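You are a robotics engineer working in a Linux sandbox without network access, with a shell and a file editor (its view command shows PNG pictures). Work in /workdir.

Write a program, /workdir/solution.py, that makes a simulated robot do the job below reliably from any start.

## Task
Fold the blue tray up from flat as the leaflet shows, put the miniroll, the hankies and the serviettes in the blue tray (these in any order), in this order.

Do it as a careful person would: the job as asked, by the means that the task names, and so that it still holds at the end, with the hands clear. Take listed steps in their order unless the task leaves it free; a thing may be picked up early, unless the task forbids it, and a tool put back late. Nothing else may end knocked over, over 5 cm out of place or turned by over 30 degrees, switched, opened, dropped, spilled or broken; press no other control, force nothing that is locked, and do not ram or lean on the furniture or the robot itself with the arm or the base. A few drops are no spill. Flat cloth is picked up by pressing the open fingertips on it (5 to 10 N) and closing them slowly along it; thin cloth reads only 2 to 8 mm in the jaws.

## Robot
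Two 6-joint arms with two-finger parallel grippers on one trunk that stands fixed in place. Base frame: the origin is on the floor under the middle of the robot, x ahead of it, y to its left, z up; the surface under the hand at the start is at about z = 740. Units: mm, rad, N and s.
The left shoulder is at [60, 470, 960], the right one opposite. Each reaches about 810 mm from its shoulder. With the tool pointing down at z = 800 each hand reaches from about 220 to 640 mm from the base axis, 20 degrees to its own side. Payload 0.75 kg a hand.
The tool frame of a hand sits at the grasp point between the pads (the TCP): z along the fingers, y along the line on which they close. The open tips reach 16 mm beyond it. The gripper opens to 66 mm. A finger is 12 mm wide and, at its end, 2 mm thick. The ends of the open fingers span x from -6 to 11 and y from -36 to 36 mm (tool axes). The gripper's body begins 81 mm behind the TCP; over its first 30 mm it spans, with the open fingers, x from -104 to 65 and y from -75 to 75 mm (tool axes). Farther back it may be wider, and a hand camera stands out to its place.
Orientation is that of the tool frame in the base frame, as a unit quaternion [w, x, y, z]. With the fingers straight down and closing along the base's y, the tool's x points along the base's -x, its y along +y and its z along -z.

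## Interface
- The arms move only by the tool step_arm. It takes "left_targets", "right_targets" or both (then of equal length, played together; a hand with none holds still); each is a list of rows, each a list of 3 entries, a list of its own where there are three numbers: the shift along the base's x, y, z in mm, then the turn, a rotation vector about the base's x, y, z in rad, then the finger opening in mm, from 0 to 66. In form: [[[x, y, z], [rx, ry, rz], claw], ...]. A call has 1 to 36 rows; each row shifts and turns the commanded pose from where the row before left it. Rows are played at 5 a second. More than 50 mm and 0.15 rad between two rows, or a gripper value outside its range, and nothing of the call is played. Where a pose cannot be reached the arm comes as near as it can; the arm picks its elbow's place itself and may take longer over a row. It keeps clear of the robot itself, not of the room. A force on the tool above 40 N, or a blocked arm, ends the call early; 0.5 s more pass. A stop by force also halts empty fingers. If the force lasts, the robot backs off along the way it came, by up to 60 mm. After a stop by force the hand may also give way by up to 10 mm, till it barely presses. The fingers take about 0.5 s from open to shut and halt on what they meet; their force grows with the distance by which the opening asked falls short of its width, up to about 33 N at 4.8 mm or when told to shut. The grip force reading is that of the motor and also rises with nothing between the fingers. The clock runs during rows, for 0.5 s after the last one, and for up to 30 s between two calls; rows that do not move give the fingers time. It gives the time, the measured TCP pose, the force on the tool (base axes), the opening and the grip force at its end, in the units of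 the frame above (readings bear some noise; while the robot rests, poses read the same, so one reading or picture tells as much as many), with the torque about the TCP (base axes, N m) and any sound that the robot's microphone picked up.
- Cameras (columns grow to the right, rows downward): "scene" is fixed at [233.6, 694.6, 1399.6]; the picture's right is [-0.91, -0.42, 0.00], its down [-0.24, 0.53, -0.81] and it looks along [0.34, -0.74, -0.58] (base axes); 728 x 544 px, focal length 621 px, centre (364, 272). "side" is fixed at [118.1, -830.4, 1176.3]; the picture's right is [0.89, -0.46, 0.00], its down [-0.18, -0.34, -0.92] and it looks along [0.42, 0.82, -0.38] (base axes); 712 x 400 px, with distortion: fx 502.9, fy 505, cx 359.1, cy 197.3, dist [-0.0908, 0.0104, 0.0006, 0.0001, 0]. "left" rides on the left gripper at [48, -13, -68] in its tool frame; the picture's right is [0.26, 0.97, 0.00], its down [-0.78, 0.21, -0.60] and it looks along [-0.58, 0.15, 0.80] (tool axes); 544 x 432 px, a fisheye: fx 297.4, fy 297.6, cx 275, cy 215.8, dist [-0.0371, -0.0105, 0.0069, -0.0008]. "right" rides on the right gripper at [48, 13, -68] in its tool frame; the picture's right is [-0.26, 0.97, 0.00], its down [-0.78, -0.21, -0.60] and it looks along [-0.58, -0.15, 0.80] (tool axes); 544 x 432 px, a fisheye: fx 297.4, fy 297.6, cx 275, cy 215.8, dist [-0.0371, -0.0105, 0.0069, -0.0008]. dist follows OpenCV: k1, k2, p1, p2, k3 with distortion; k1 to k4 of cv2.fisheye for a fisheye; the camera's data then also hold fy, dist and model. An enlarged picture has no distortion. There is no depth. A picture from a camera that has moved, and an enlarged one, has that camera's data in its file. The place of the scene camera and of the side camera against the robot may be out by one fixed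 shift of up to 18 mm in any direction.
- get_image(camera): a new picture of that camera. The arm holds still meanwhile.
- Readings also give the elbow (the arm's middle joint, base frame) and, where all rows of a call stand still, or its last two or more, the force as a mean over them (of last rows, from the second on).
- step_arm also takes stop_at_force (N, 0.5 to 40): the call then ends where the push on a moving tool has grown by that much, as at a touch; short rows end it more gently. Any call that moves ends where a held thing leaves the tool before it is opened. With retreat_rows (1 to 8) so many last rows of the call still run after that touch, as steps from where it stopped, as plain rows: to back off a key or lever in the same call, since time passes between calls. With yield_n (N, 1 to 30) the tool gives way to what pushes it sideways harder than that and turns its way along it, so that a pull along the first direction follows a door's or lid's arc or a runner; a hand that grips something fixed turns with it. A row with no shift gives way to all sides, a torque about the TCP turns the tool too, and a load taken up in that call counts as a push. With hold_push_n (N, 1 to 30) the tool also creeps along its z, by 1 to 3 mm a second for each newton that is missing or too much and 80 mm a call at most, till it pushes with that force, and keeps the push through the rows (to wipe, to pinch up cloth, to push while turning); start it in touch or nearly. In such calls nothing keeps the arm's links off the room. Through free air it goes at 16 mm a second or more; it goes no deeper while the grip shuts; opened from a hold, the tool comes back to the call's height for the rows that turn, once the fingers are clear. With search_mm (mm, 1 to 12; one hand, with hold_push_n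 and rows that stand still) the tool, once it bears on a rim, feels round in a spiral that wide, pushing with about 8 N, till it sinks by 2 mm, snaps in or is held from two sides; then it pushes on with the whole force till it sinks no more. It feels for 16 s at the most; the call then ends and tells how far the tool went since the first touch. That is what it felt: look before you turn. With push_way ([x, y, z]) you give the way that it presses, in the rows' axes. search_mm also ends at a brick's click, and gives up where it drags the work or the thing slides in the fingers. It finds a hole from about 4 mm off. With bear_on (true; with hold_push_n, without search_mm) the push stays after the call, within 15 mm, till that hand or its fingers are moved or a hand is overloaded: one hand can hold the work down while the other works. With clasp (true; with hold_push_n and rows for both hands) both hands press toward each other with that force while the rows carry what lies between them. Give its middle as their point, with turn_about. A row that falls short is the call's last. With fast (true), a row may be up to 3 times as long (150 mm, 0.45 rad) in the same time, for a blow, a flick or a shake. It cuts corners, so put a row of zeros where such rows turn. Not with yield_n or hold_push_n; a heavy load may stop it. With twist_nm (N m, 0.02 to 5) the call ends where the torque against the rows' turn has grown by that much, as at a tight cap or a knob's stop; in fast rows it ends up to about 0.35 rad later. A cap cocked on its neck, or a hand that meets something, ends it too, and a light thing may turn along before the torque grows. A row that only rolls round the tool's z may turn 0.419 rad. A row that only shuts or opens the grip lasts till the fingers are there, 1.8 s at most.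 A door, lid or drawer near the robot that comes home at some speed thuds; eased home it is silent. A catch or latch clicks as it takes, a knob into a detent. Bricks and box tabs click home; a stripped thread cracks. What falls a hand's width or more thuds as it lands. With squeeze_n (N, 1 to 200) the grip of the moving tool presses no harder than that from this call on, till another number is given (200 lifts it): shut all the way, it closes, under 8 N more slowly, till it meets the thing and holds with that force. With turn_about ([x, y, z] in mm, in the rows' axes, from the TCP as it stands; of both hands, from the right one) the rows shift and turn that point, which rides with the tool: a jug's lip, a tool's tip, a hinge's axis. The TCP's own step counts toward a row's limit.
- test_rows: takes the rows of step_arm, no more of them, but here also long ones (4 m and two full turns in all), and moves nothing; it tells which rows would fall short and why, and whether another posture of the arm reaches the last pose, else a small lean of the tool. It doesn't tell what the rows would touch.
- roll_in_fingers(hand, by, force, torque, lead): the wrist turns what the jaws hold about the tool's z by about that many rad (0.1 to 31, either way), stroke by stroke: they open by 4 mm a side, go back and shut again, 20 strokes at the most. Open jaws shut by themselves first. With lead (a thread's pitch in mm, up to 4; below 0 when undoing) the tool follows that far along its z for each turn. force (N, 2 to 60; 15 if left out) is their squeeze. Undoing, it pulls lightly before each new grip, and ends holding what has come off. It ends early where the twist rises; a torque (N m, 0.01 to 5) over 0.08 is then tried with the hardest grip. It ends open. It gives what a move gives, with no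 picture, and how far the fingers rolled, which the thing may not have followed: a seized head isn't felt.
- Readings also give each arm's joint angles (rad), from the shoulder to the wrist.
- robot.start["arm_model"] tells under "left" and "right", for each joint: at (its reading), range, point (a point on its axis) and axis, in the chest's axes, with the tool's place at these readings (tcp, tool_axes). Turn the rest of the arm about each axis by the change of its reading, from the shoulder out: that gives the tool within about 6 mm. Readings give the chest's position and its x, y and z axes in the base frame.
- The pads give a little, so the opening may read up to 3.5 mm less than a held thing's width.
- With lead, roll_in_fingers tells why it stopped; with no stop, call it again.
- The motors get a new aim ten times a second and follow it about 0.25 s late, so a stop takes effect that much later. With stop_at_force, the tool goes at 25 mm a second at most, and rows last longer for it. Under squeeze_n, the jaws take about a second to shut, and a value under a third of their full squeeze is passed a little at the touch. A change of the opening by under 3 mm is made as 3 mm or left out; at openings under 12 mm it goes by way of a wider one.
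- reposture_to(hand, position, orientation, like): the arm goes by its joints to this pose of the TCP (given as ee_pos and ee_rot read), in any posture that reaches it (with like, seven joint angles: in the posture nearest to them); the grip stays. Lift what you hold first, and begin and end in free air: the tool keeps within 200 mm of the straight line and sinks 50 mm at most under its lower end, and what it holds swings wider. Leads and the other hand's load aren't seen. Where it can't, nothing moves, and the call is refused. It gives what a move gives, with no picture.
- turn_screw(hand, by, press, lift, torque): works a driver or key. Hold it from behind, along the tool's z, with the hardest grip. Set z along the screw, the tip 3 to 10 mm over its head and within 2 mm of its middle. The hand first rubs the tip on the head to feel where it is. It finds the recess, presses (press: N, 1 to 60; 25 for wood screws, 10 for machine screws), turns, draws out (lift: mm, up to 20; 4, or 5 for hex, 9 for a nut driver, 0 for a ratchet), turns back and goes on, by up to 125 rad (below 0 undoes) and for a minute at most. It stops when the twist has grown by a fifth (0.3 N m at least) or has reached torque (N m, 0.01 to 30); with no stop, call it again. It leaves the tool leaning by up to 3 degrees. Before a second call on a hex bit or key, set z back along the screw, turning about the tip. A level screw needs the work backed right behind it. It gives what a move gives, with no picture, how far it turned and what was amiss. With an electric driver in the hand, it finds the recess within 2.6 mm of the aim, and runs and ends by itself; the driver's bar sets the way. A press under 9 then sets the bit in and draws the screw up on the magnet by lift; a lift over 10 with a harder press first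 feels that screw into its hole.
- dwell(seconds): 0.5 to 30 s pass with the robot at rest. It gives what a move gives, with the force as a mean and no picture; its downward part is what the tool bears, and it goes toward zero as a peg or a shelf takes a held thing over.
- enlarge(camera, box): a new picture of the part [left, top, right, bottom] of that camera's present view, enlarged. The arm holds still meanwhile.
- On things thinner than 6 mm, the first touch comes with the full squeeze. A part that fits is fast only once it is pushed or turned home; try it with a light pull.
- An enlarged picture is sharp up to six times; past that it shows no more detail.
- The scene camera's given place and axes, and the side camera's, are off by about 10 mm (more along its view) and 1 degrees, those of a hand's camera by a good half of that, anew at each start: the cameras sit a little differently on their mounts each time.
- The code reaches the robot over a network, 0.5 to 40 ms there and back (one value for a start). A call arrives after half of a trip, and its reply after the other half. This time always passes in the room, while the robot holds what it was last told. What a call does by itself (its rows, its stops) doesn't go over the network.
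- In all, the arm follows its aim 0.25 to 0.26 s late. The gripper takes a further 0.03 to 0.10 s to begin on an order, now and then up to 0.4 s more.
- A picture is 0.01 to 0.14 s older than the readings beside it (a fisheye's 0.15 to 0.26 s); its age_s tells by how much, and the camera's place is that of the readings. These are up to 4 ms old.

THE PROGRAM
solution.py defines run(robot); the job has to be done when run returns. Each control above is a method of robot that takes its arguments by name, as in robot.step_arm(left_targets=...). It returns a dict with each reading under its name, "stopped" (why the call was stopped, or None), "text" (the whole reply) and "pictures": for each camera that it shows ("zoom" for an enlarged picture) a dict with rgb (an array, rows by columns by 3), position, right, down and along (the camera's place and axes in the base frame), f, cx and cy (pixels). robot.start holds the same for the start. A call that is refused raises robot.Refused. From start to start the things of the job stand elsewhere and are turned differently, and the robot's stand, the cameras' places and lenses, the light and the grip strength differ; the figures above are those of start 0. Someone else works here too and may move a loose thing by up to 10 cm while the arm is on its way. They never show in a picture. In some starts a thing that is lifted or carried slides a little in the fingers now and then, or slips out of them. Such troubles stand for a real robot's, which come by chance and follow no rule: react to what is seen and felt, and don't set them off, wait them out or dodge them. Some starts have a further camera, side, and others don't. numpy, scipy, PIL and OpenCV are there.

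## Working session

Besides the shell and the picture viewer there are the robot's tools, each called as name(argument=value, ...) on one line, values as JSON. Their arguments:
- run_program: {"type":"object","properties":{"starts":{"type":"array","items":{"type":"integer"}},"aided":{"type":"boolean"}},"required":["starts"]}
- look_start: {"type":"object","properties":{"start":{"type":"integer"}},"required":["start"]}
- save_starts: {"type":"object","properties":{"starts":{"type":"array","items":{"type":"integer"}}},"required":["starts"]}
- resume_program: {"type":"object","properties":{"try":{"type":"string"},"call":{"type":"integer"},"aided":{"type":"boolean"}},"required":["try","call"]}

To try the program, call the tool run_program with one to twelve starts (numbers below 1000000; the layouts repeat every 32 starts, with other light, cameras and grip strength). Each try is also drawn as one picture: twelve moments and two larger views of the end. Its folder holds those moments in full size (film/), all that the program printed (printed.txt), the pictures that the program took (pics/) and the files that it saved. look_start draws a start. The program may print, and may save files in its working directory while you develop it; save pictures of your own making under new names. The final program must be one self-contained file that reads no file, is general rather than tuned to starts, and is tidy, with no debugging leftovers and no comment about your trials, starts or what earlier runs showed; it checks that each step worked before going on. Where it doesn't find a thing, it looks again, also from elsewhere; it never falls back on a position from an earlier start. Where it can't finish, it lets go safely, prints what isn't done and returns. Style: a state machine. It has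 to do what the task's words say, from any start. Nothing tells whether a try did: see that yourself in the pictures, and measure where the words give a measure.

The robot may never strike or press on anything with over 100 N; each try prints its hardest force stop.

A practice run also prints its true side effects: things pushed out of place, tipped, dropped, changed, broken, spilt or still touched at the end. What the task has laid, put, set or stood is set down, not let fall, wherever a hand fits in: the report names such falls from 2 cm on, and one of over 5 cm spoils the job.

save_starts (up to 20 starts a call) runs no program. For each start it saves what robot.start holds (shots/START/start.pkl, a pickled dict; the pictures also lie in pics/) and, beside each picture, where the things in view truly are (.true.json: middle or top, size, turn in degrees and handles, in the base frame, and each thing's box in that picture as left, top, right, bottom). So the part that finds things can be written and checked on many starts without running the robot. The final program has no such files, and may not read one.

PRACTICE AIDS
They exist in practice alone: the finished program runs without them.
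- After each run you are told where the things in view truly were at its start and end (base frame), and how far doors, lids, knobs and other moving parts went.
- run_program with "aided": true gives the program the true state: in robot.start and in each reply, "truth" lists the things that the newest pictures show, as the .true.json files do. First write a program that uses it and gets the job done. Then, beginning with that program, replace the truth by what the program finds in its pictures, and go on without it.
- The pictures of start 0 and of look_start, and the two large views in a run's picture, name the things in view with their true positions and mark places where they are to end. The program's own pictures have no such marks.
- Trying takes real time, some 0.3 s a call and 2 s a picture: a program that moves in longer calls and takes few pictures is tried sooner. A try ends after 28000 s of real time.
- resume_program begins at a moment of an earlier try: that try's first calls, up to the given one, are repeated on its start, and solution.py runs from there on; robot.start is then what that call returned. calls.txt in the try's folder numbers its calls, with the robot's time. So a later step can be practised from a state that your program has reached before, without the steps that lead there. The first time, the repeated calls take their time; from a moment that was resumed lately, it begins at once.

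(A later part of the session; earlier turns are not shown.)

```bash
cd /workdir && ls runs/075_start1019/pics | head -40 && python3 - <<'E'
from PIL import Image
import glob,re
d='runs/075_start1019/pics/'
ps=sorted(glob.glob(d+'*.png'))[:20]
print(ps)
im=Image.new('RGB',(5*340,4*270))
for i,p in enumerate(ps):
    im.paste(Image.open(p).convert('RGB').resize((340,270)),(i%5*340,i//5*270))
im.save('my/s1019.png')
E
cat dev/d0.py; cat dev/t15.py
```

```text
000_left.json
000_left.png
000_right.json
000_right.png
000_scene.json
000_scene.png
000_side.json
000_side.png
002_scene.json
002_scene.png
003_left.json
003_left.png
004_right.json
004_right.png
006_left.json
006_left.png
007_right.json
007_right.png
010_left.json
010_left.png
011_right.json
011_right.png
013_left.json
013_left.png
014_right.json
014_right.png
017_left.json
017_left.png
018_right.json
018_right.png
020_left.json
020_left.png
021_right.json
021_right.png
023_left.json
023_left.png
024_right.json
024_right.png
027_left.json
027_left.png
['runs/075_start1019/pics/000_left.png', 'runs/075_start1019/pics/000_right.png', 'runs/075_start1019/pics/000_scene.png', 'runs/075_start1019/pics/000_side.png', 'runs/075_start1019/pics/002_scene.png', 'runs/075_start1019/pics/003_left.png', 'runs/075_start1019/pics/004_right.png', 'runs/075_start1019/pics/006_left.png', 'runs/075_start1019/pics/007_right.png', 'runs/075_start1019/pics/010_left.png', 'runs/075_start1019/pics/011_right.png', 'runs/075_start1019/pics/013_left.png', 'runs/075_start1019/pics/014_right.png', 'runs/075_start1019/pics/017_left.png', 'runs/075_start1019/pics/018_right.png', 'runs/075_start1019/pics/020_left.png', 'runs/075_start1019/pics/021_right.png', 'runs/075_start1019/pics/023_left.png', 'runs/075_start1019/pics/024_right.png', 'runs/075_start1019/pics/027_left.png']
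import pickle,sys,time,glob,json
sys.path.insert(0,'dev'); from geo import start,truth; from v1 import true_tray
exec(''.join(open(f).read() for f in sorted(glob.glob('src/*.py'))))
np.set_printoptions(precision=1,suppress=True,linewidth=220,floatmode='fixed',sign=' ')
FLAT=np.r_[40,40,.2,np.full(12,1e-4)]
def load(s):
    log,pics,T=pickle.load(open(f'runs/047_start{s}/cal.pkl','rb')); S=start(s)
    arms={h:Arm(h,S) for h in SIDE}; cams={h:Camera(arms[h]) for h in SIDE}; cams['scene']=Camera(); P=[]
    A=lambda c:(lambda u,_,v:u@v)(*np.linalg.svd(np.c_[c['right'],c['down'],c['along']]))
    for h,c,_ in pics:
        if h in arms:
            a=arms[h]; p0,R0=Arm(h,S).read_pose; m=R0.T@(S['pictures'][h]['position']-p0); M=R0.T@A(S['pictures'][h]); R=A(c)@M.T
            a.read_q=a.solve(c['position']-R@m,R)
        P.append(Picture(c,cams[h]))
    return arms,cams,P
def load0(s):
    S=start(s); arms={h:Arm(h,S) for h in SIDE}; cams={h:Camera(arms[h]) for h in SIDE}; cams['scene']=Camera()
    return arms,cams,[Picture(S['pictures'][c],cams[c]) for c in ('scene','left','right')]
def things(t=None):
    t=t or Tray(); return [Thing('hankies','green',(105,50,26),t),Thing('serviettes','orange',(100,52,36),t),Thing('miniroll','purple',(52,52,98),t,True)]
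def paintim(p,w=375):
    im=p.data['rgb'].copy(); m=im//3; m[p.wood]=(110,80,30); m[p.blue]=(0,0,200)
    for n,c in (('orange',(255,120,0)),('green',(0,255,0)),('purple',(255,0,255))): m[p.paint[n]]=c
    return np.vstack([cv2.resize(x,(w,int(w*.78)),interpolation=cv2.INTER_AREA) for x in (im,m)])[...,::-1]
def drawim(tray,p,w=380,th=()):
    im=p.data['rgb'].copy(); k,px,n=tray.silhouette(p); k2,_,_=tray.match(p,3)
    for i,u in zip(k,px): cv2.circle(im,tuple((u*16).astype(int)),32,(0,255,0) if i in k2 else (255,0,0),-1,cv2.LINE_AA,4)
    for t in th: cv2.polylines(im,[cv2.convexHull(np.clip(p.project(t.hull()),-2000,2000).astype(np.int32))],True,(255,255,0),1)
    return cv2.resize(im,(w,int(w*.79)),interpolation=cv2.INTER_AREA)[...,::-1]
def tile(ims,cols,f='my/a.png'):
    ims=list(ims)
    while len(ims)%cols: ims.append(ims[0]*0)
    cv2.imwrite(f,np.vstack([np.hstack(ims[i:i+cols]) for i in range(0,len(ims),cols)]))
import types
_m=types.ModuleType('solmod'); _m.__dict__.update(globals()); sys.modules['solmod']=_m
NAMES = {('wall', -1): 'front wall', ('wall', 1): 'back wall'}
for _sy, _s in ((1, 'left'), (-1, 'right')):
    NAMES |= {('ear', -1, _sy): _s + ' front ear', ('ear', 1, _sy): _s + ' back ear', ('outer', _sy): _s + ' outer wall', ('top', _sy): _s + ' wall top', ('inner', _sy): _s + ' inner wall'}
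def looked(run,n=None):
    f=glob.glob(f'runs/{run}*/look_{n:03d}.pkl')[0] if n is not None else run
    before,a,k,after,T,P,th=pickle.load(open(f,'rb')); pics=[]
    for d,c,q in P:
        if c.arm: c.arm.read_q=q
        pics.append(Picture(d,c))
    tr=Tray(); tr.state=after.copy(); tt=Tray(); t=T.get('blue tray')
    if t:
        tt.state[:3]=*t['centre'][:2],rad(wrapped(t['yaw']+90,180))
        for h,nm in NAMES.items(): tt[h]=T.get('blue tray '+nm,{}).get('now',0)
    return types.SimpleNamespace(before=before,a=a,k=k,tray=tr,true=tt,T=T,pics=pics,th=th)
def runpics(run,names):
    """Pictures by file name, with the calibration of the run's last look"""
    from PIL import Image
    d=glob.glob(f'runs/{run}*')[0]; L=looked(sorted(glob.glob(d+'/look_*.pkl'))[-1]); S=start(int(d.split('start')[-1])%32)
    cams={(p.arm.name if p.arm else 'scene'):p.camera for p in L.pics}; P=[]
    A=lambda c:(lambda u,_,v:u@v)(*np.linalg.svd(np.c_[c['right'],c['down'],c['along']]))
    for n in names:
        h=n.split('_')[1]; c=json.load(open(f'{d}/pics/{n}.json')); c['rgb']=np.array(Image.open(f'{d}/pics/{n}.png').convert('RGB'))
        if h!='scene':
            a=cams[h].arm; p0,R0=Arm(h,S).read_pose; m=R0.T@(S['pictures'][h]['position']-p0); M=R0.T@A(S['pictures'][h]); R=A(c)@M.T
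            a.read_q=a.solve(c['position']-R@m,R); a.width=66
        P.append(Picture(c,cams[h]))
    return P
exec(open('dev/d0.py').read())
from multiprocessing import Pool
def one(s):
    cv2.setNumThreads(1)
    arms,cams,P=load0(s); t=Tray(); find_tray(t,P)
    Fit(t,FLAT,P,True).run((40,30,20,12,6,3)); c,y=true_tray(s); e=np.r_[t.state[:2]-c[:2],wrapped(deg(t.state[2]-y),180)]
    t0=time.time(); tb=Table(P,t); th=things(); T=truth(s); g,b=t.agreement(P); o='%3d L%d %s ag %d/%d edge %d'%(s,s%32,e,g,b,tb.edge); bad=norm(e)>20 or b>.05*g or g<80
    for k in th:
        ok=k.find(P,tb.within); g=T.get(k.name)
        if g is None: o+=' | %s unseen%s'%(k.name[:3],' FOUND' if ok else ''); bad|=ok; continue
        d=k.state[:2]-g['centre'][:2]-e[:2]; a=0 if k.is_round else wrapped(deg(k.state[2])-g['yaw'],180)
        bad|=not ok or k.size!=k.rests[0] or norm(d)>16 or abs(a)>12
        o+=' | %s %s %.0f%s'%(k.name[:3],d,a,'' if k.size==k.rests[0] else ' REST') if ok else ' | %s ---'%k.name[:3]
    pickle.dump((t.state,tb.edge,tb.clutter(th),[k.state for k in th],[k.known for k in th]),open(f'my/lay{s}.pkl','wb')) if s>=200 else 0
    return s,bad,o+' %.1fs'%(time.time()-t0),tb.edge-e[0]
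if __name__=='__main__':
    S=eval(sys.argv[1]); E={}
    with Pool(4) as p:
        for s,bad,o,edge in p.imap(one,S):
            E.setdefault(s%32,[]).append(int(edge))
            if bad: print(o,flush=True)
    print({k:E[k] for k in sorted(E)})
```

View /workdir/my/s1019.png

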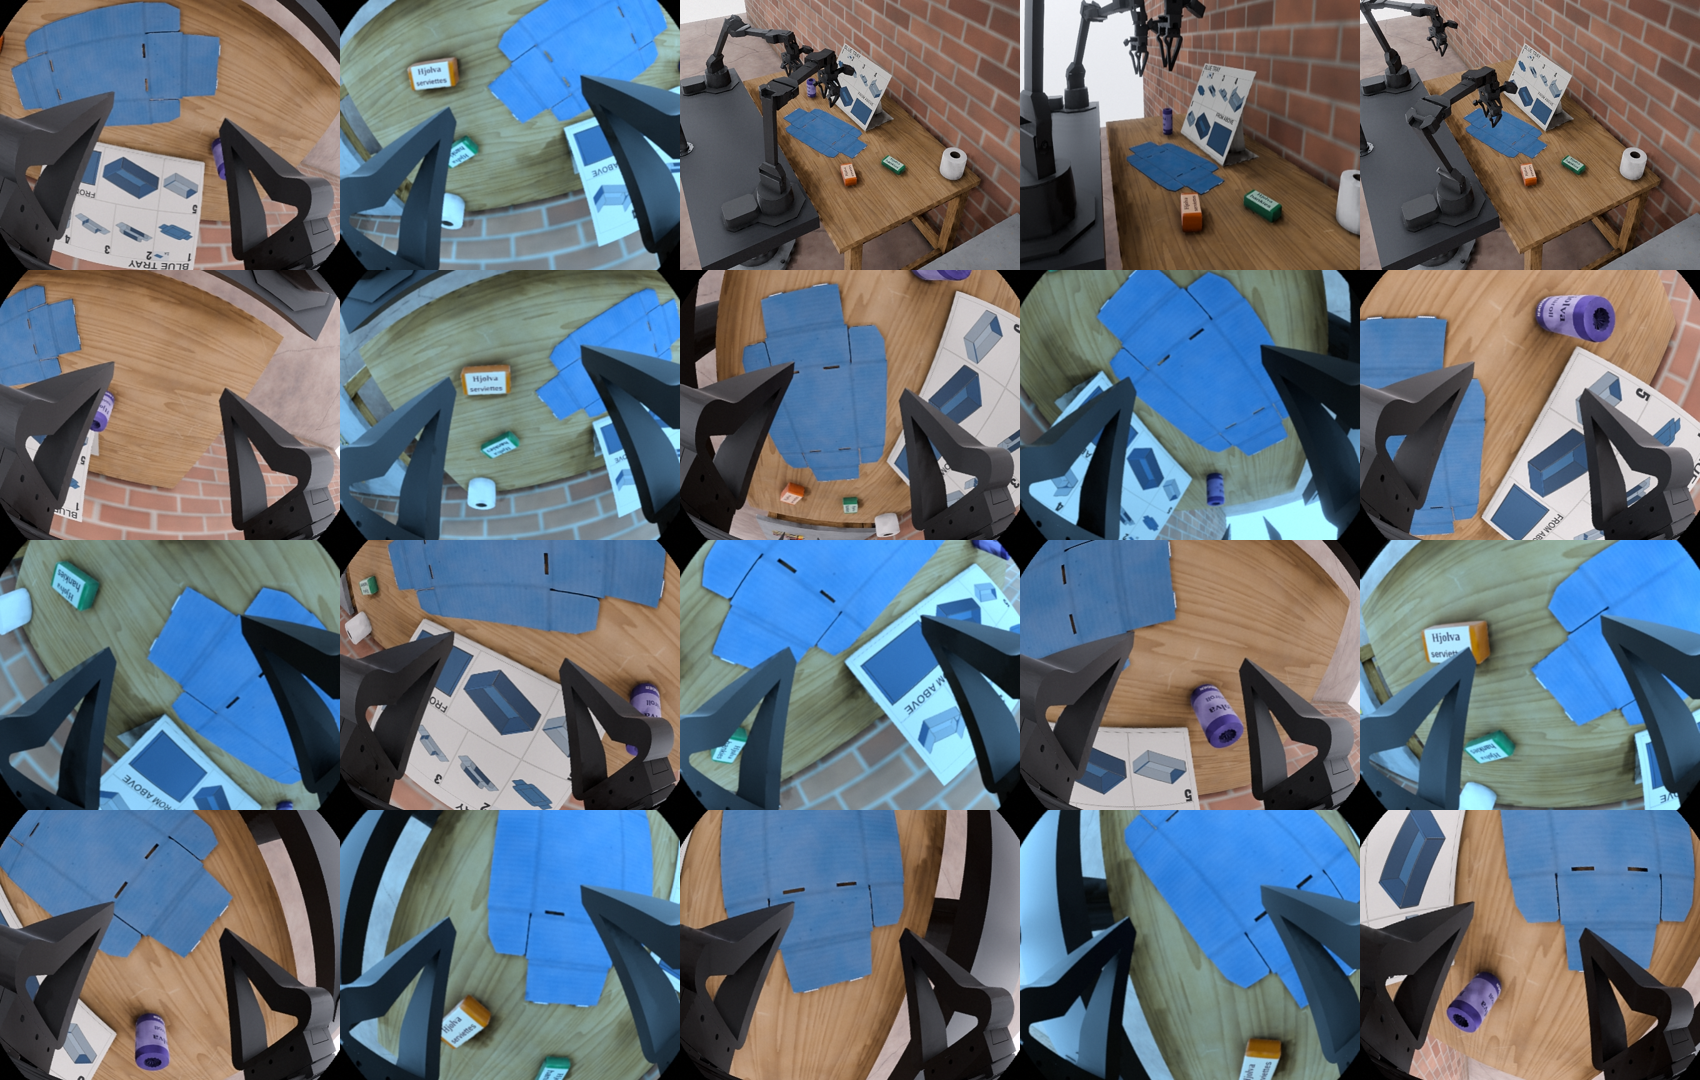

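```bash
cd /workdir && sed -n '/def sort_against_table/,/def place/p' src/b_see.py && cat src/c_things.py && cat dev/geo.py | head -30; ls shots | wc -l
```

```text
    def sort_against_table(self, light):
        """Masks for wood, wrappers and labels, judged against the table's own colour."""
        pixels = self.project(MAP[20:70, 20:150])
        on_table = self.at(self.warm, pixels, False)
        tint, cast, shade, peak = (
            np.median(self.at(layer, pixels)[on_table]) if on_table.sum() > 30 else usual
            for layer, usual in ((self.cool, -0.6), (self.green, 0.04), (light, 130), (self.bright, 170)))
        cool, green, lit = self.cool - tint, self.green - cast, self.bright > 25
        self.glaring = peak > 230
        self.warm &= (self.cool < 0.65 * tint) | (self.bright > 0.7 * peak)
        self.paint = {
            "orange": (self.bright > 60) & ((cool < -0.9) | (cool < 0.1) & (green + 0.13 * cool < -0.075)),
            "green": lit & (cool > 0.2) & (green > 0.13 + 0.12 * cool),
            "purple": lit & (self.cool > 0.1) & (green < -0.13)}
        self.wood = (lit & (self.cool < 0.6 * tint) & (abs(green + 0.13 * cool) < 0.055)
                     & ~self.paint["orange"])
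        self.floor = lit & (abs(self.cool) < -0.6 * tint) & self.clear
        pale = (self.cool > 0.55 * tint) & (self.cool < 0.26) & (light > shade)
        self.label = {"orange": pale & (green < 0.01), "green": pale & (green > -0.025), "purple": pale & (green < 0)}

    def place(self, slack):


# ---------------------------------------------------------------- things and table

class Thing:
    """A pack or the roll: x, y, yaw of its length, and its size as it now rests."""

    def __init__(self, name, colour, size, tray, is_round=False):
        self.name, self.colour, self.tray, self.is_round = name, colour, tray, is_round
        a, b, c = size
        self.rests = [(a, b, c), (c, b, a)] if is_round else [(a, b, c), (a, c, b), (b, c, a)]
        self.size = size
        self.state = np.zeros(3)
        self.lift = 0.0
        self.known = False

    @property
    def upright(self):
        return self.size[2] > self.size[0]

    @property
    def in_tray(self):
        return bool((abs(self.tray.local(self.at())[:2]) < (WALL_HINGE, FLOOR_END)).all())

    def at(self, along=0.0, height=0.0):
        return np.r_[self.state[:2], TABLE + height] + level(self.state[2]) * along

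    def hull(self):
        if self.is_round:
            angles = np.arange(12) * np.pi / 6
            points = np.array([(np.cos(a), np.sin(a), end) for a in angles for end in (-1, 1)])
            points = points if self.upright else points[:, ::-1]
        else:
            points = np.array(list(itertools.product((-1, 1), repeat=3)))
        return self.at(0, self.lift + self.size[2] / 2) + (points * self.size / 2) @ turn(Z * self.state[2]).T

    def discs(self):
        """Circles that cover it in plan, each as x, y, radius and height."""
        length, width, height = self.size
        offsets = np.linspace(-1, 1, 3) * (length - width) / 2
        return [(*self.at(along)[:2], width * (0.5 if self.is_round else 0.65), height) for along in offsets]

    def covered(self, picture, layers, grow=0):
        """How much (mm2) of each layer lies under its outline, grown by `grow` mm."""
        scale = picture.mm_per_pixel(self.at())
        points = self.hull()
        points += np.sign(points - points.mean(0)) * grow
        outline = cv2.convexHull(picture.project(points).astype(np.float32))[:, 0]
        low = np.clip(outline.min(0), 0, picture.shape[::-1]).astype(int)
        high = np.clip(outline.max(0) + 2, 0, picture.shape[::-1]).astype(int)
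        if (high <= low).any() or (self.at() - picture.position) @ picture.axes[:, 2] < 40:
            return np.zeros(len(layers))
        mask = np.zeros((high - low)[::-1], np.uint8)
        cv2.fillConvexPoly(mask, np.rint((outline - low) * 16).astype(np.int32), 1, shift=4)
        window = np.s_[low[1]:high[1], low[0]:high[0]]
        return np.array([np.count_nonzero(mask & layer[window]) for layer in layers]) * scale ** 2

    def layers(self, picture):
        return picture.paint[self.colour], picture.label[self.colour], picture.wood, picture.blue

    def overlap(self, pictures):
        return sum(self.covered(picture, self.layers(picture)) @ (1, 0.5, -1, -0.4) for picture in pictures)

    def shown_in(self, picture):
        """Whether it fills its outline as it should and, unless in the tray's shade, has bare ground round it."""
        layers = *self.layers(picture), np.ones(picture.shape, bool)
        paint, label, wood, _, whole = inner = self.covered(picture, layers)
        stray, _, *ground, ring = self.covered(picture, layers, 10) - inner
        return (paint > 400 and paint + label > max(0.4 * whole, 1800) and wood < 0.3 * whole
                and stray < 0.15 * ring and (self.in_tray or sum(ground) > 0.45 * ring))

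    def gone_from(self, pictures):
        """Whether bare table shows where it was."""
        wood, whole = sum(self.covered(picture, (picture.wood, np.ones(picture.shape, bool))) for picture in pictures)
        return wood > max(0.33 * whole, 1500)

    def shifted_in(self, pictures):
        """Whether it shows off its known place by more than the open jaws allow for."""
        known = self.state
        self.state = known.copy()
        climb(self.state, np.array([40, 40, rad(25)]), lambda: self.overlap(pictures), 5, loyalty=400)
        along, across, _ = (self.state - known) @ turn(Z * known[2])
        self.state = known
        return self.gone_from(pictures) or abs(across) > 8 or abs(along) > (8 if self.upright else 22)

    def fit(self, pictures):
        """Tries each way of resting, first widely and then about the best place; the present way is favoured."""
        usual = self.size
        for spread, yaws in ((50, (0, 60, 120)), (25, (0, 90))):
            home, found = self.state.copy(), []
            for self.size, yaw in itertools.product(self.rests, rad(yaws)):
                self.state = home + [0, 0, yaw]
                climb(self.state, np.array([spread, spread, rad(40)]), lambda: self.overlap(pictures), 3)
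                score = self.overlap(pictures)
                found.append((score + 0.2 * abs(score) * (self.size == usual), self.size, self.state))
            _, self.size, self.state = max(found, key=lambda entry: entry[0])
        climb(self.state, np.array([12, 12, rad(15)]), lambda: self.overlap(pictures), 4)

    def find_in_hand(self, picture, underside, way):
        """How far it sits off its place in the jaws: along the level `way`, and upward."""
        def score():
            self.state = np.r_[(underside + way * miss[0])[:2], np.arctan2(way[1], way[0])]
            self.lift = underside[2] - TABLE + miss[1]
            return self.overlap([picture]) / picture.mm_per_pixel(self.at()) ** 2

        miss = np.zeros(2)
        climb(miss, np.array([36, 15]), score, 5, loyalty=300)
        self.lift = 0.0
        return miss

    def find(self, pictures, area):
        """Looks for it in an area of the map; where no picture shows it well, nothing changes."""
        size = self.size
        found = [(-np.inf, self.state, size)]
        votes = sum(picture.at(picture.paint[self.colour], picture.project(MAP + Z * 25), False)
                    for picture in pictures)
        votes = ndimage.gaussian_filter(1.0 * votes * area, 3.5)
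        while votes.max() > 0.03:
            self.state, self.size = np.r_[MAP.reshape(-1, 3)[votes.argmax(), :2], 0], size
            votes[away_from(self.at()) < 110] = 0
            near = [picture for picture in pictures
                    if 300 < self.covered(picture, [picture.paint[self.colour]], 40)[0] < 9000]
            if near:
                self.fit(near)
            if area.flat[away_from(self.at()).argmin()] and any(self.shown_in(picture) for picture in near):
                found.append((self.overlap(near), self.state, self.size))
        score, self.state, self.size = max(found, key=lambda entry: entry[0])
        return score > 0


class Table:
    """Where the pictures show the table's top: its front edge, and what stands on it."""

    def __init__(self, pictures, tray):
        middle = np.array(MAP.shape[:2]) // 2
        plan = np.split(tray.rim(Z * 1e4)[0] - MAP[tuple(middle)], PANEL_STARTS)
        self.seen = footprint(plan, middle)[:len(MAP), :MAP.shape[1]] > 0
        solid = lambda mask: ndimage.binary_opening(ndimage.binary_closing(mask), iterations=4)
        fronts = np.zeros(len(MAP))
        for picture in [picture for picture in pictures if not picture.glaring] or pictures:
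            pixels = picture.project(MAP)
            wood, floor = (picture.at(layer, pixels, False) for layer in (picture.wood, picture.floor))
            self.seen |= wood
            begins = floor[:-5] & floor[1:-4] & wood[3:-2] & wood[4:-1] & wood[5:]
            # A camera before the edge takes the table's front face for its top.
            fronts[2:-3] += begins.sum(1) * np.where(MAP[2:-3, 0, 0] < picture.position[0], 1, 0.3)
        self.seen = solid(self.seen)
        self.edge = MAP[ndimage.gaussian_filter1d(fronts, 1)[:44].argmax(), 0, 0]
        self.within = (ndimage.binary_fill_holes(ndimage.binary_dilation(self.seen, iterations=5))
                       & (MAP[..., 0] > self.edge) & (np.minimum(*map(away_from, SHOULDER.values())) < 790))

    def clutter(self, things):
        """Circles (x, y, radius, height) round the rim of whatever else stands on the table."""
        for thing in things:
            if thing.known:
                self.seen |= away_from(thing.at()) < 90
        blocked = ndimage.binary_opening(~self.seen & (MAP[..., 0] > self.edge + 40), iterations=3)
        rim = blocked & ~ndimage.binary_erosion(blocked, border_value=1)
        return [(x, y, 5, 200) for x, y in np.unique(np.round(MAP[rim][:, :2] / 20), axis=0) * 20]

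    def free_spot(self, thing, others, trays, shoulder):
        """A bare spot within easy reach, far from the tray's places and near the thing."""
        room = np.min([ndimage.distance_transform_edt(self.seen) * CELL - 70, MAP[..., 0] - self.edge - 75,
                       130 - abs(away_from(shoulder) - 410), *(away_from(other.at()) - 135 for other in others)], 0)
        apart = np.min([away_from(tray.at(0, y, 0)) for tray in trays for y in (-200, 0, 200)], 0)
        score = 10 * np.minimum(room, 0) + np.minimum(apart, 240) - 0.2 * away_from(thing.at())
        return MAP.reshape(-1, 3)[score.argmax()]
import numpy as np, cv2, pickle, json, glob
def project(c,P):
    d=np.asarray(P,float)-c['position']
    x,y,z=d@c['right'],d@c['down'],d@c['along']
    f=c['f']; fy=c.get('fy',f); m=c.get('model')
    if m=='fisheye':
        r=np.hypot(x,y); th=np.arctan2(r,z); k=c['dist']; t2=th*th
        s=th*(1+t2*(k[0]+t2*(k[1]+t2*(k[2]+t2*k[3]))))/np.maximum(r,1e-9)
        a,b=x*s,y*s
    else:
        z=np.where(z>1,z,np.nan); a,b=x/z,y/z
        if m=='radial':
            k1,k2,p1,p2,k3=c['dist']; r2=a*a+b*b; g=1+r2*(k1+r2*(k2+r2*k3))
            a,b=a*g+2*p1*a*b+p2*(r2+2*a*a),b*g+p1*(r2+2*b*b)+2*p2*a*b
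    return np.stack([c['cx']+f*a,c['cy']+fy*b],-1)
def ortho(c,z,x0,x1,y0,y1,s=1.):
    # up = +x, left = +y
    X,Y=np.meshgrid(np.arange(x1,x0,-s),np.arange(y1,y0,-s),indexing='ij')
    uv=np.nan_to_num(project(c,np.stack([X,Y,np.full_like(X,z)],-1)),nan=-9).astype(np.float32)
    return cv2.remap(np.ascontiguousarray(c['rgb']),uv[...,0],uv[...,1],cv2.INTER_LINEAR)
def start(s): return pickle.load(open(f'/workdir/shots/{s}/start.pkl','rb'))
def truth(s):
    T={}
    for f in glob.glob(f'/workdir/shots/{s}/pics/*.true.json'):
        for t in json.load(open(f))['things']: T[t['name']]=t
    return T
def loadpic(f):
    c=json.load(open(f[:-4]+'.json'))
    for k in ('position','right','down','along'): c[k]=np.array(c[k])
    c['rgb']=cv2.imread(f)[...,::-1].copy(); return c
112
```

save_starts(starts=[1019,300,301,302,303,304,305,306,307,308,309,310,311,312,313,314,315,316,317,318])

```text
shots/1019: start.pkl, pics/000_scene.true.json, pics/000_right.true.json, pics/000_left.true.json, pics/000_side.true.json
shots/300: start.pkl, pics/000_scene.true.json, pics/000_right.true.json, pics/000_left.true.json, pics/000_side.true.json
shots/301: start.pkl, pics/000_scene.true.json, pics/000_right.true.json, pics/000_left.true.json, pics/000_side.true.json
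shots/302: start.pkl, pics/000_scene.true.json, pics/000_right.true.json, pics/000_left.true.json, pics/000_side.true.json
shots/303: start.pkl, pics/000_scene.true.json, pics/000_right.true.json, pics/000_left.true.json, pics/000_side.true.json
shots/304: start.pkl, pics/000_scene.true.json, pics/000_right.true.json, pics/000_left.true.json, pics/000_side.true.json
shots/305: start.pkl, pics/000_scene.true.json, pics/000_right.true.json, pics/000_left.true.json, pics/000_side.true.json
shots/306: start.pkl, pics/000_scene.true.json, pics/000_right.true.json, pics/000_left.true.json, pics/000_side.true.json
shots/307: start.pkl, pics/000_scene.true.json, pics/000_right.true.json, pics/000_left.true.json, pics/000_side.true.json
shots/308: start.pkl, pics/000_scene.true.json, pics/000_right.true.json, pics/000_left.true.json, pics/000_side.true.json
shots/309: start.pkl, pics/000_scene.true.json, pics/000_right.true.json, pics/000_left.true.json, pics/000_side.true.json
shots/310: start.pkl, pics/000_scene.true.json, pics/000_right.true.json, pics/000_left.true.json, pics/000_side.true.json
shots/311: start.pkl, pics/000_scene.true.json, pics/000_right.true.json, pics/000_left.true.json, pics/000_side.true.json
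shots/312: start.pkl, pics/000_scene.true.json, pics/000_right.true.json, pics/000_left.true.json, pics/000_side.true.json
shots/313: start.pkl, pics/000_scene.true.json, pics/000_right.true.json, pics/000_left.true.json, pics/000_side.true.json
shots/314: start.pkl, pics/000_scene.true.json, pics/000_right.true.json, pics/000_left.true.json, pics/000_side.true.json
shots/315: start.pkl, pics/000_scene.true.json, pics/000_right.true.json, pics/000_left.true.json, pics/000_side.true.json
shots/316: start.pkl, pics/000_scene.true.json, pics/000_right.true.json, pics/000_left.true.json, pics/000_side.true.json
shots/317: start.pkl, pics/000_scene.true.json, pics/000_right.true.json, pics/000_left.true.json, pics/000_side.true.json
shots/318: start.pkl, pics/000_scene.true.json, pics/000_right.true.json, pics/000_left.true.json, pics/000_side.true.json
```

save_starts(starts=[319,320,321,322,323,324,325,326,327,328,329,330,331,332,333,334,335,336,337,338])

```text
shots/319: start.pkl, pics/000_scene.true.json, pics/000_right.true.json, pics/000_left.true.json, pics/000_side.true.json
shots/320: start.pkl, pics/000_scene.true.json, pics/000_right.true.json, pics/000_left.true.json, pics/000_side.true.json
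shots/321: start.pkl, pics/000_scene.true.json, pics/000_right.true.json, pics/000_left.true.json, pics/000_side.true.json
shots/322: start.pkl, pics/000_scene.true.json, pics/000_right.true.json, pics/000_left.true.json, pics/000_side.true.json
shots/323: start.pkl, pics/000_scene.true.json, pics/000_right.true.json, pics/000_left.true.json, pics/000_side.true.json
shots/324: start.pkl, pics/000_scene.true.json, pics/000_right.true.json, pics/000_left.true.json, pics/000_side.true.json
shots/325: start.pkl, pics/000_scene.true.json, pics/000_right.true.json, pics/000_left.true.json, pics/000_side.true.json
shots/326: start.pkl, pics/000_scene.true.json, pics/000_right.true.json, pics/000_left.true.json, pics/000_side.true.json
shots/327: start.pkl, pics/000_scene.true.json, pics/000_right.true.json, pics/000_left.true.json, pics/000_side.true.json
shots/328: start.pkl, pics/000_scene.true.json, pics/000_right.true.json, pics/000_left.true.json, pics/000_side.true.json
shots/329: start.pkl, pics/000_scene.true.json, pics/000_right.true.json, pics/000_left.true.json, pics/000_side.true.json
shots/330: start.pkl, pics/000_scene.true.json, pics/000_right.true.json, pics/000_left.true.json, pics/000_side.true.json
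shots/331: start.pkl, pics/000_scene.true.json, pics/000_right.true.json, pics/000_left.true.json, pics/000_side.true.json
shots/332: start.pkl, pics/000_scene.true.json, pics/000_right.true.json, pics/000_left.true.json, pics/000_side.true.json
shots/333: start.pkl, pics/000_scene.true.json, pics/000_right.true.json, pics/000_left.true.json, pics/000_side.true.json
shots/334: start.pkl, pics/000_scene.true.json, pics/000_right.true.json, pics/000_left.true.json, pics/000_side.true.json
shots/335: start.pkl, pics/000_scene.true.json, pics/000_right.true.json, pics/000_left.true.json, pics/000_side.true.json
shots/336: start.pkl, pics/000_scene.true.json, pics/000_right.true.json, pics/000_left.true.json, pics/000_side.true.json
shots/337: start.pkl, pics/000_scene.true.json, pics/000_right.true.json, pics/000_left.true.json, pics/000_side.true.json
shots/338: start.pkl, pics/000_scene.true.json, pics/000_right.true.json, pics/000_left.true.json, pics/000_side.true.json
```

save_starts(starts=[339,340,341,342,343,344,345,346,347,348,349,350,351,352,353,354,355,356,357,358])

```text
shots/339: start.pkl, pics/000_scene.true.json, pics/000_right.true.json, pics/000_left.true.json, pics/000_side.true.json
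shots/340: start.pkl, pics/000_scene.true.json, pics/000_right.true.json, pics/000_left.true.json, pics/000_side.true.json
shots/341: start.pkl, pics/000_scene.true.json, pics/000_right.true.json, pics/000_left.true.json, pics/000_side.true.json
shots/342: start.pkl, pics/000_scene.true.json, pics/000_right.true.json, pics/000_left.true.json, pics/000_side.true.json
shots/343: start.pkl, pics/000_scene.true.json, pics/000_right.true.json, pics/000_left.true.json, pics/000_side.true.json
shots/344: start.pkl, pics/000_scene.true.json, pics/000_right.true.json, pics/000_left.true.json, pics/000_side.true.json
shots/345: start.pkl, pics/000_scene.true.json, pics/000_right.true.json, pics/000_left.true.json, pics/000_side.true.json
shots/346: start.pkl, pics/000_scene.true.json, pics/000_right.true.json, pics/000_left.true.json, pics/000_side.true.json
shots/347: start.pkl, pics/000_scene.true.json, pics/000_right.true.json, pics/000_left.true.json, pics/000_side.true.json
shots/348: start.pkl, pics/000_scene.true.json, pics/000_right.true.json, pics/000_left.true.json, pics/000_side.true.json
shots/349: start.pkl, pics/000_scene.true.json, pics/000_right.true.json, pics/000_left.true.json, pics/000_side.true.json
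shots/350: start.pkl, pics/000_scene.true.json, pics/000_right.true.json, pics/000_left.true.json, pics/000_side.true.json
shots/351: start.pkl, pics/000_scene.true.json, pics/000_right.true.json, pics/000_left.true.json, pics/000_side.true.json
shots/352: start.pkl, pics/000_scene.true.json, pics/000_right.true.json, pics/000_left.true.json, pics/000_side.true.json
shots/353: start.pkl, pics/000_scene.true.json, pics/000_right.true.json, pics/000_left.true.json, pics/000_side.true.json
shots/354: start.pkl, pics/000_scene.true.json, pics/000_right.true.json, pics/000_left.true.json, pics/000_side.true.json
shots/355: start.pkl, pics/000_scene.true.json, pics/000_right.true.json, pics/000_left.true.json, pics/000_side.true.json
shots/356: start.pkl, pics/000_scene.true.json, pics/000_right.true.json, pics/000_left.true.json, pics/000_side.true.json
shots/357: start.pkl, pics/000_scene.true.json, pics/000_right.true.json, pics/000_left.true.json, pics/000_side.true.json
shots/358: start.pkl, pics/000_scene.true.json, pics/000_right.true.json, pics/000_left.true.json, pics/000_side.true.json
```

save_starts(starts=[359,360,361,362,363,364,365,366,367,368,369,370,371,372,373,374,375,376,377,378])

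```text
shots/359: start.pkl, pics/000_scene.true.json, pics/000_right.true.json, pics/000_left.true.json, pics/000_side.true.json
shots/360: start.pkl, pics/000_scene.true.json, pics/000_right.true.json, pics/000_left.true.json, pics/000_side.true.json
shots/361: start.pkl, pics/000_scene.true.json, pics/000_right.true.json, pics/000_left.true.json, pics/000_side.true.json
shots/362: start.pkl, pics/000_scene.true.json, pics/000_right.true.json, pics/000_left.true.json, pics/000_side.true.json
shots/363: start.pkl, pics/000_scene.true.json, pics/000_right.true.json, pics/000_left.true.json, pics/000_side.true.json
shots/364: start.pkl, pics/000_scene.true.json, pics/000_right.true.json, pics/000_left.true.json, pics/000_side.true.json
shots/365: start.pkl, pics/000_scene.true.json, pics/000_right.true.json, pics/000_left.true.json, pics/000_side.true.json
shots/366: start.pkl, pics/000_scene.true.json, pics/000_right.true.json, pics/000_left.true.json, pics/000_side.true.json
shots/367: start.pkl, pics/000_scene.true.json, pics/000_right.true.json, pics/000_left.true.json, pics/000_side.true.json
shots/368: start.pkl, pics/000_scene.true.json, pics/000_right.true.json, pics/000_left.true.json, pics/000_side.true.json
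shots/369: start.pkl, pics/000_scene.true.json, pics/000_right.true.json, pics/000_left.true.json, pics/000_side.true.json
shots/370: start.pkl, pics/000_scene.true.json, pics/000_right.true.json, pics/000_left.true.json, pics/000_side.true.json
shots/371: start.pkl, pics/000_scene.true.json, pics/000_right.true.json, pics/000_left.true.json, pics/000_side.true.json
shots/372: start.pkl, pics/000_scene.true.json, pics/000_right.true.json, pics/000_left.true.json, pics/000_side.true.json
shots/373: start.pkl, pics/000_scene.true.json, pics/000_right.true.json, pics/000_left.true.json, pics/000_side.true.json
shots/374: start.pkl, pics/000_scene.true.json, pics/000_right.true.json, pics/000_left.true.json, pics/000_side.true.json
shots/375: start.pkl, pics/000_scene.true.json, pics/000_right.true.json, pics/000_left.true.json, pics/000_side.true.json
shots/376: start.pkl, pics/000_scene.true.json, pics/000_right.true.json, pics/000_left.true.json, pics/000_side.true.json
shots/377: start.pkl, pics/000_scene.true.json, pics/000_right.true.json, pics/000_left.true.json, pics/000_side.true.json
shots/378: start.pkl, pics/000_scene.true.json, pics/000_right.true.json, pics/000_left.true.json, pics/000_side.true.json
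```

save_starts(starts=[379,380,381,382,383,384,385,386,387,388,389,390,391,392,393,394,395,396,397,398])

```text
shots/379: start.pkl, pics/000_scene.true.json, pics/000_right.true.json, pics/000_left.true.json, pics/000_side.true.json
shots/380: start.pkl, pics/000_scene.true.json, pics/000_right.true.json, pics/000_left.true.json, pics/000_side.true.json
shots/381: start.pkl, pics/000_scene.true.json, pics/000_right.true.json, pics/000_left.true.json, pics/000_side.true.json
shots/382: start.pkl, pics/000_scene.true.json, pics/000_right.true.json, pics/000_left.true.json, pics/000_side.true.json
shots/383: start.pkl, pics/000_scene.true.json, pics/000_right.true.json, pics/000_left.true.json, pics/000_side.true.json
shots/384: start.pkl, pics/000_scene.true.json, pics/000_right.true.json, pics/000_left.true.json, pics/000_side.true.json
shots/385: start.pkl, pics/000_scene.true.json, pics/000_right.true.json, pics/000_left.true.json, pics/000_side.true.json
shots/386: start.pkl, pics/000_scene.true.json, pics/000_right.true.json, pics/000_left.true.json, pics/000_side.true.json
shots/387: start.pkl, pics/000_scene.true.json, pics/000_right.true.json, pics/000_left.true.json, pics/000_side.true.json
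shots/388: start.pkl, pics/000_scene.true.json, pics/000_right.true.json, pics/000_left.true.json, pics/000_side.true.json
shots/389: start.pkl, pics/000_scene.true.json, pics/000_right.true.json, pics/000_left.true.json, pics/000_side.true.json
shots/390: start.pkl, pics/000_scene.true.json, pics/000_right.true.json, pics/000_left.true.json, pics/000_side.true.json
shots/391: start.pkl, pics/000_scene.true.json, pics/000_right.true.json, pics/000_left.true.json, pics/000_side.true.json
shots/392: start.pkl, pics/000_scene.true.json, pics/000_right.true.json, pics/000_left.true.json, pics/000_side.true.json
shots/393: start.pkl, pics/000_scene.true.json, pics/000_right.true.json, pics/000_left.true.json, pics/000_side.true.json
shots/394: start.pkl, pics/000_scene.true.json, pics/000_right.true.json, pics/000_left.true.json, pics/000_side.true.json
shots/395: start.pkl, pics/000_scene.true.json, pics/000_right.true.json, pics/000_left.true.json, pics/000_side.true.json
shots/396: start.pkl, pics/000_scene.true.json, pics/000_right.true.json, pics/000_left.true.json, pics/000_side.true.json
shots/397: start.pkl, pics/000_scene.true.json, pics/000_right.true.json, pics/000_left.true.json, pics/000_side.true.json
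shots/398: start.pkl, pics/000_scene.true.json, pics/000_right.true.json, pics/000_left.true.json, pics/000_side.true.json
```

save_starts(starts=[399,400,401,402,403,404,405,406,407,408,409,410,411,412,413,414,415,416,417,418])

```text
shots/399: start.pkl, pics/000_scene.true.json, pics/000_right.true.json, pics/000_left.true.json, pics/000_side.true.json
shots/400: start.pkl, pics/000_scene.true.json, pics/000_right.true.json, pics/000_left.true.json, pics/000_side.true.json
shots/401: start.pkl, pics/000_scene.true.json, pics/000_right.true.json, pics/000_left.true.json, pics/000_side.true.json
shots/402: start.pkl, pics/000_scene.true.json, pics/000_right.true.json, pics/000_left.true.json, pics/000_side.true.json
shots/403: start.pkl, pics/000_scene.true.json, pics/000_right.true.json, pics/000_left.true.json, pics/000_side.true.json
shots/404: start.pkl, pics/000_scene.true.json, pics/000_right.true.json, pics/000_left.true.json, pics/000_side.true.json
shots/405: start.pkl, pics/000_scene.true.json, pics/000_right.true.json, pics/000_left.true.json, pics/000_side.true.json
shots/406: start.pkl, pics/000_scene.true.json, pics/000_right.true.json, pics/000_left.true.json, pics/000_side.true.json
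shots/407: start.pkl, pics/000_scene.true.json, pics/000_right.true.json, pics/000_left.true.json, pics/000_side.true.json
shots/408: start.pkl, pics/000_scene.true.json, pics/000_right.true.json, pics/000_left.true.json, pics/000_side.true.json
shots/409: start.pkl, pics/000_scene.true.json, pics/000_right.true.json, pics/000_left.true.json, pics/000_side.true.json
shots/410: start.pkl, pics/000_scene.true.json, pics/000_right.true.json, pics/000_left.true.json, pics/000_side.true.json
shots/411: start.pkl, pics/000_scene.true.json, pics/000_right.true.json, pics/000_left.true.json, pics/000_side.true.json
shots/412: start.pkl, pics/000_scene.true.json, pics/000_right.true.json, pics/000_left.true.json, pics/000_side.true.json
shots/413: start.pkl, pics/000_scene.true.json, pics/000_right.true.json, pics/000_left.true.json, pics/000_side.true.json
shots/414: start.pkl, pics/000_scene.true.json, pics/000_right.true.json, pics/000_left.true.json, pics/000_side.true.json
shots/415: start.pkl, pics/000_scene.true.json, pics/000_right.true.json, pics/000_left.true.json, pics/000_side.true.json
shots/416: start.pkl, pics/000_scene.true.json, pics/000_right.true.json, pics/000_left.true.json, pics/000_side.true.json
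shots/417: start.pkl, pics/000_scene.true.json, pics/000_right.true.json, pics/000_left.true.json, pics/000_side.true.json
shots/418: start.pkl, pics/000_scene.true.json, pics/000_right.true.json, pics/000_left.true.json, pics/000_side.true.json
```

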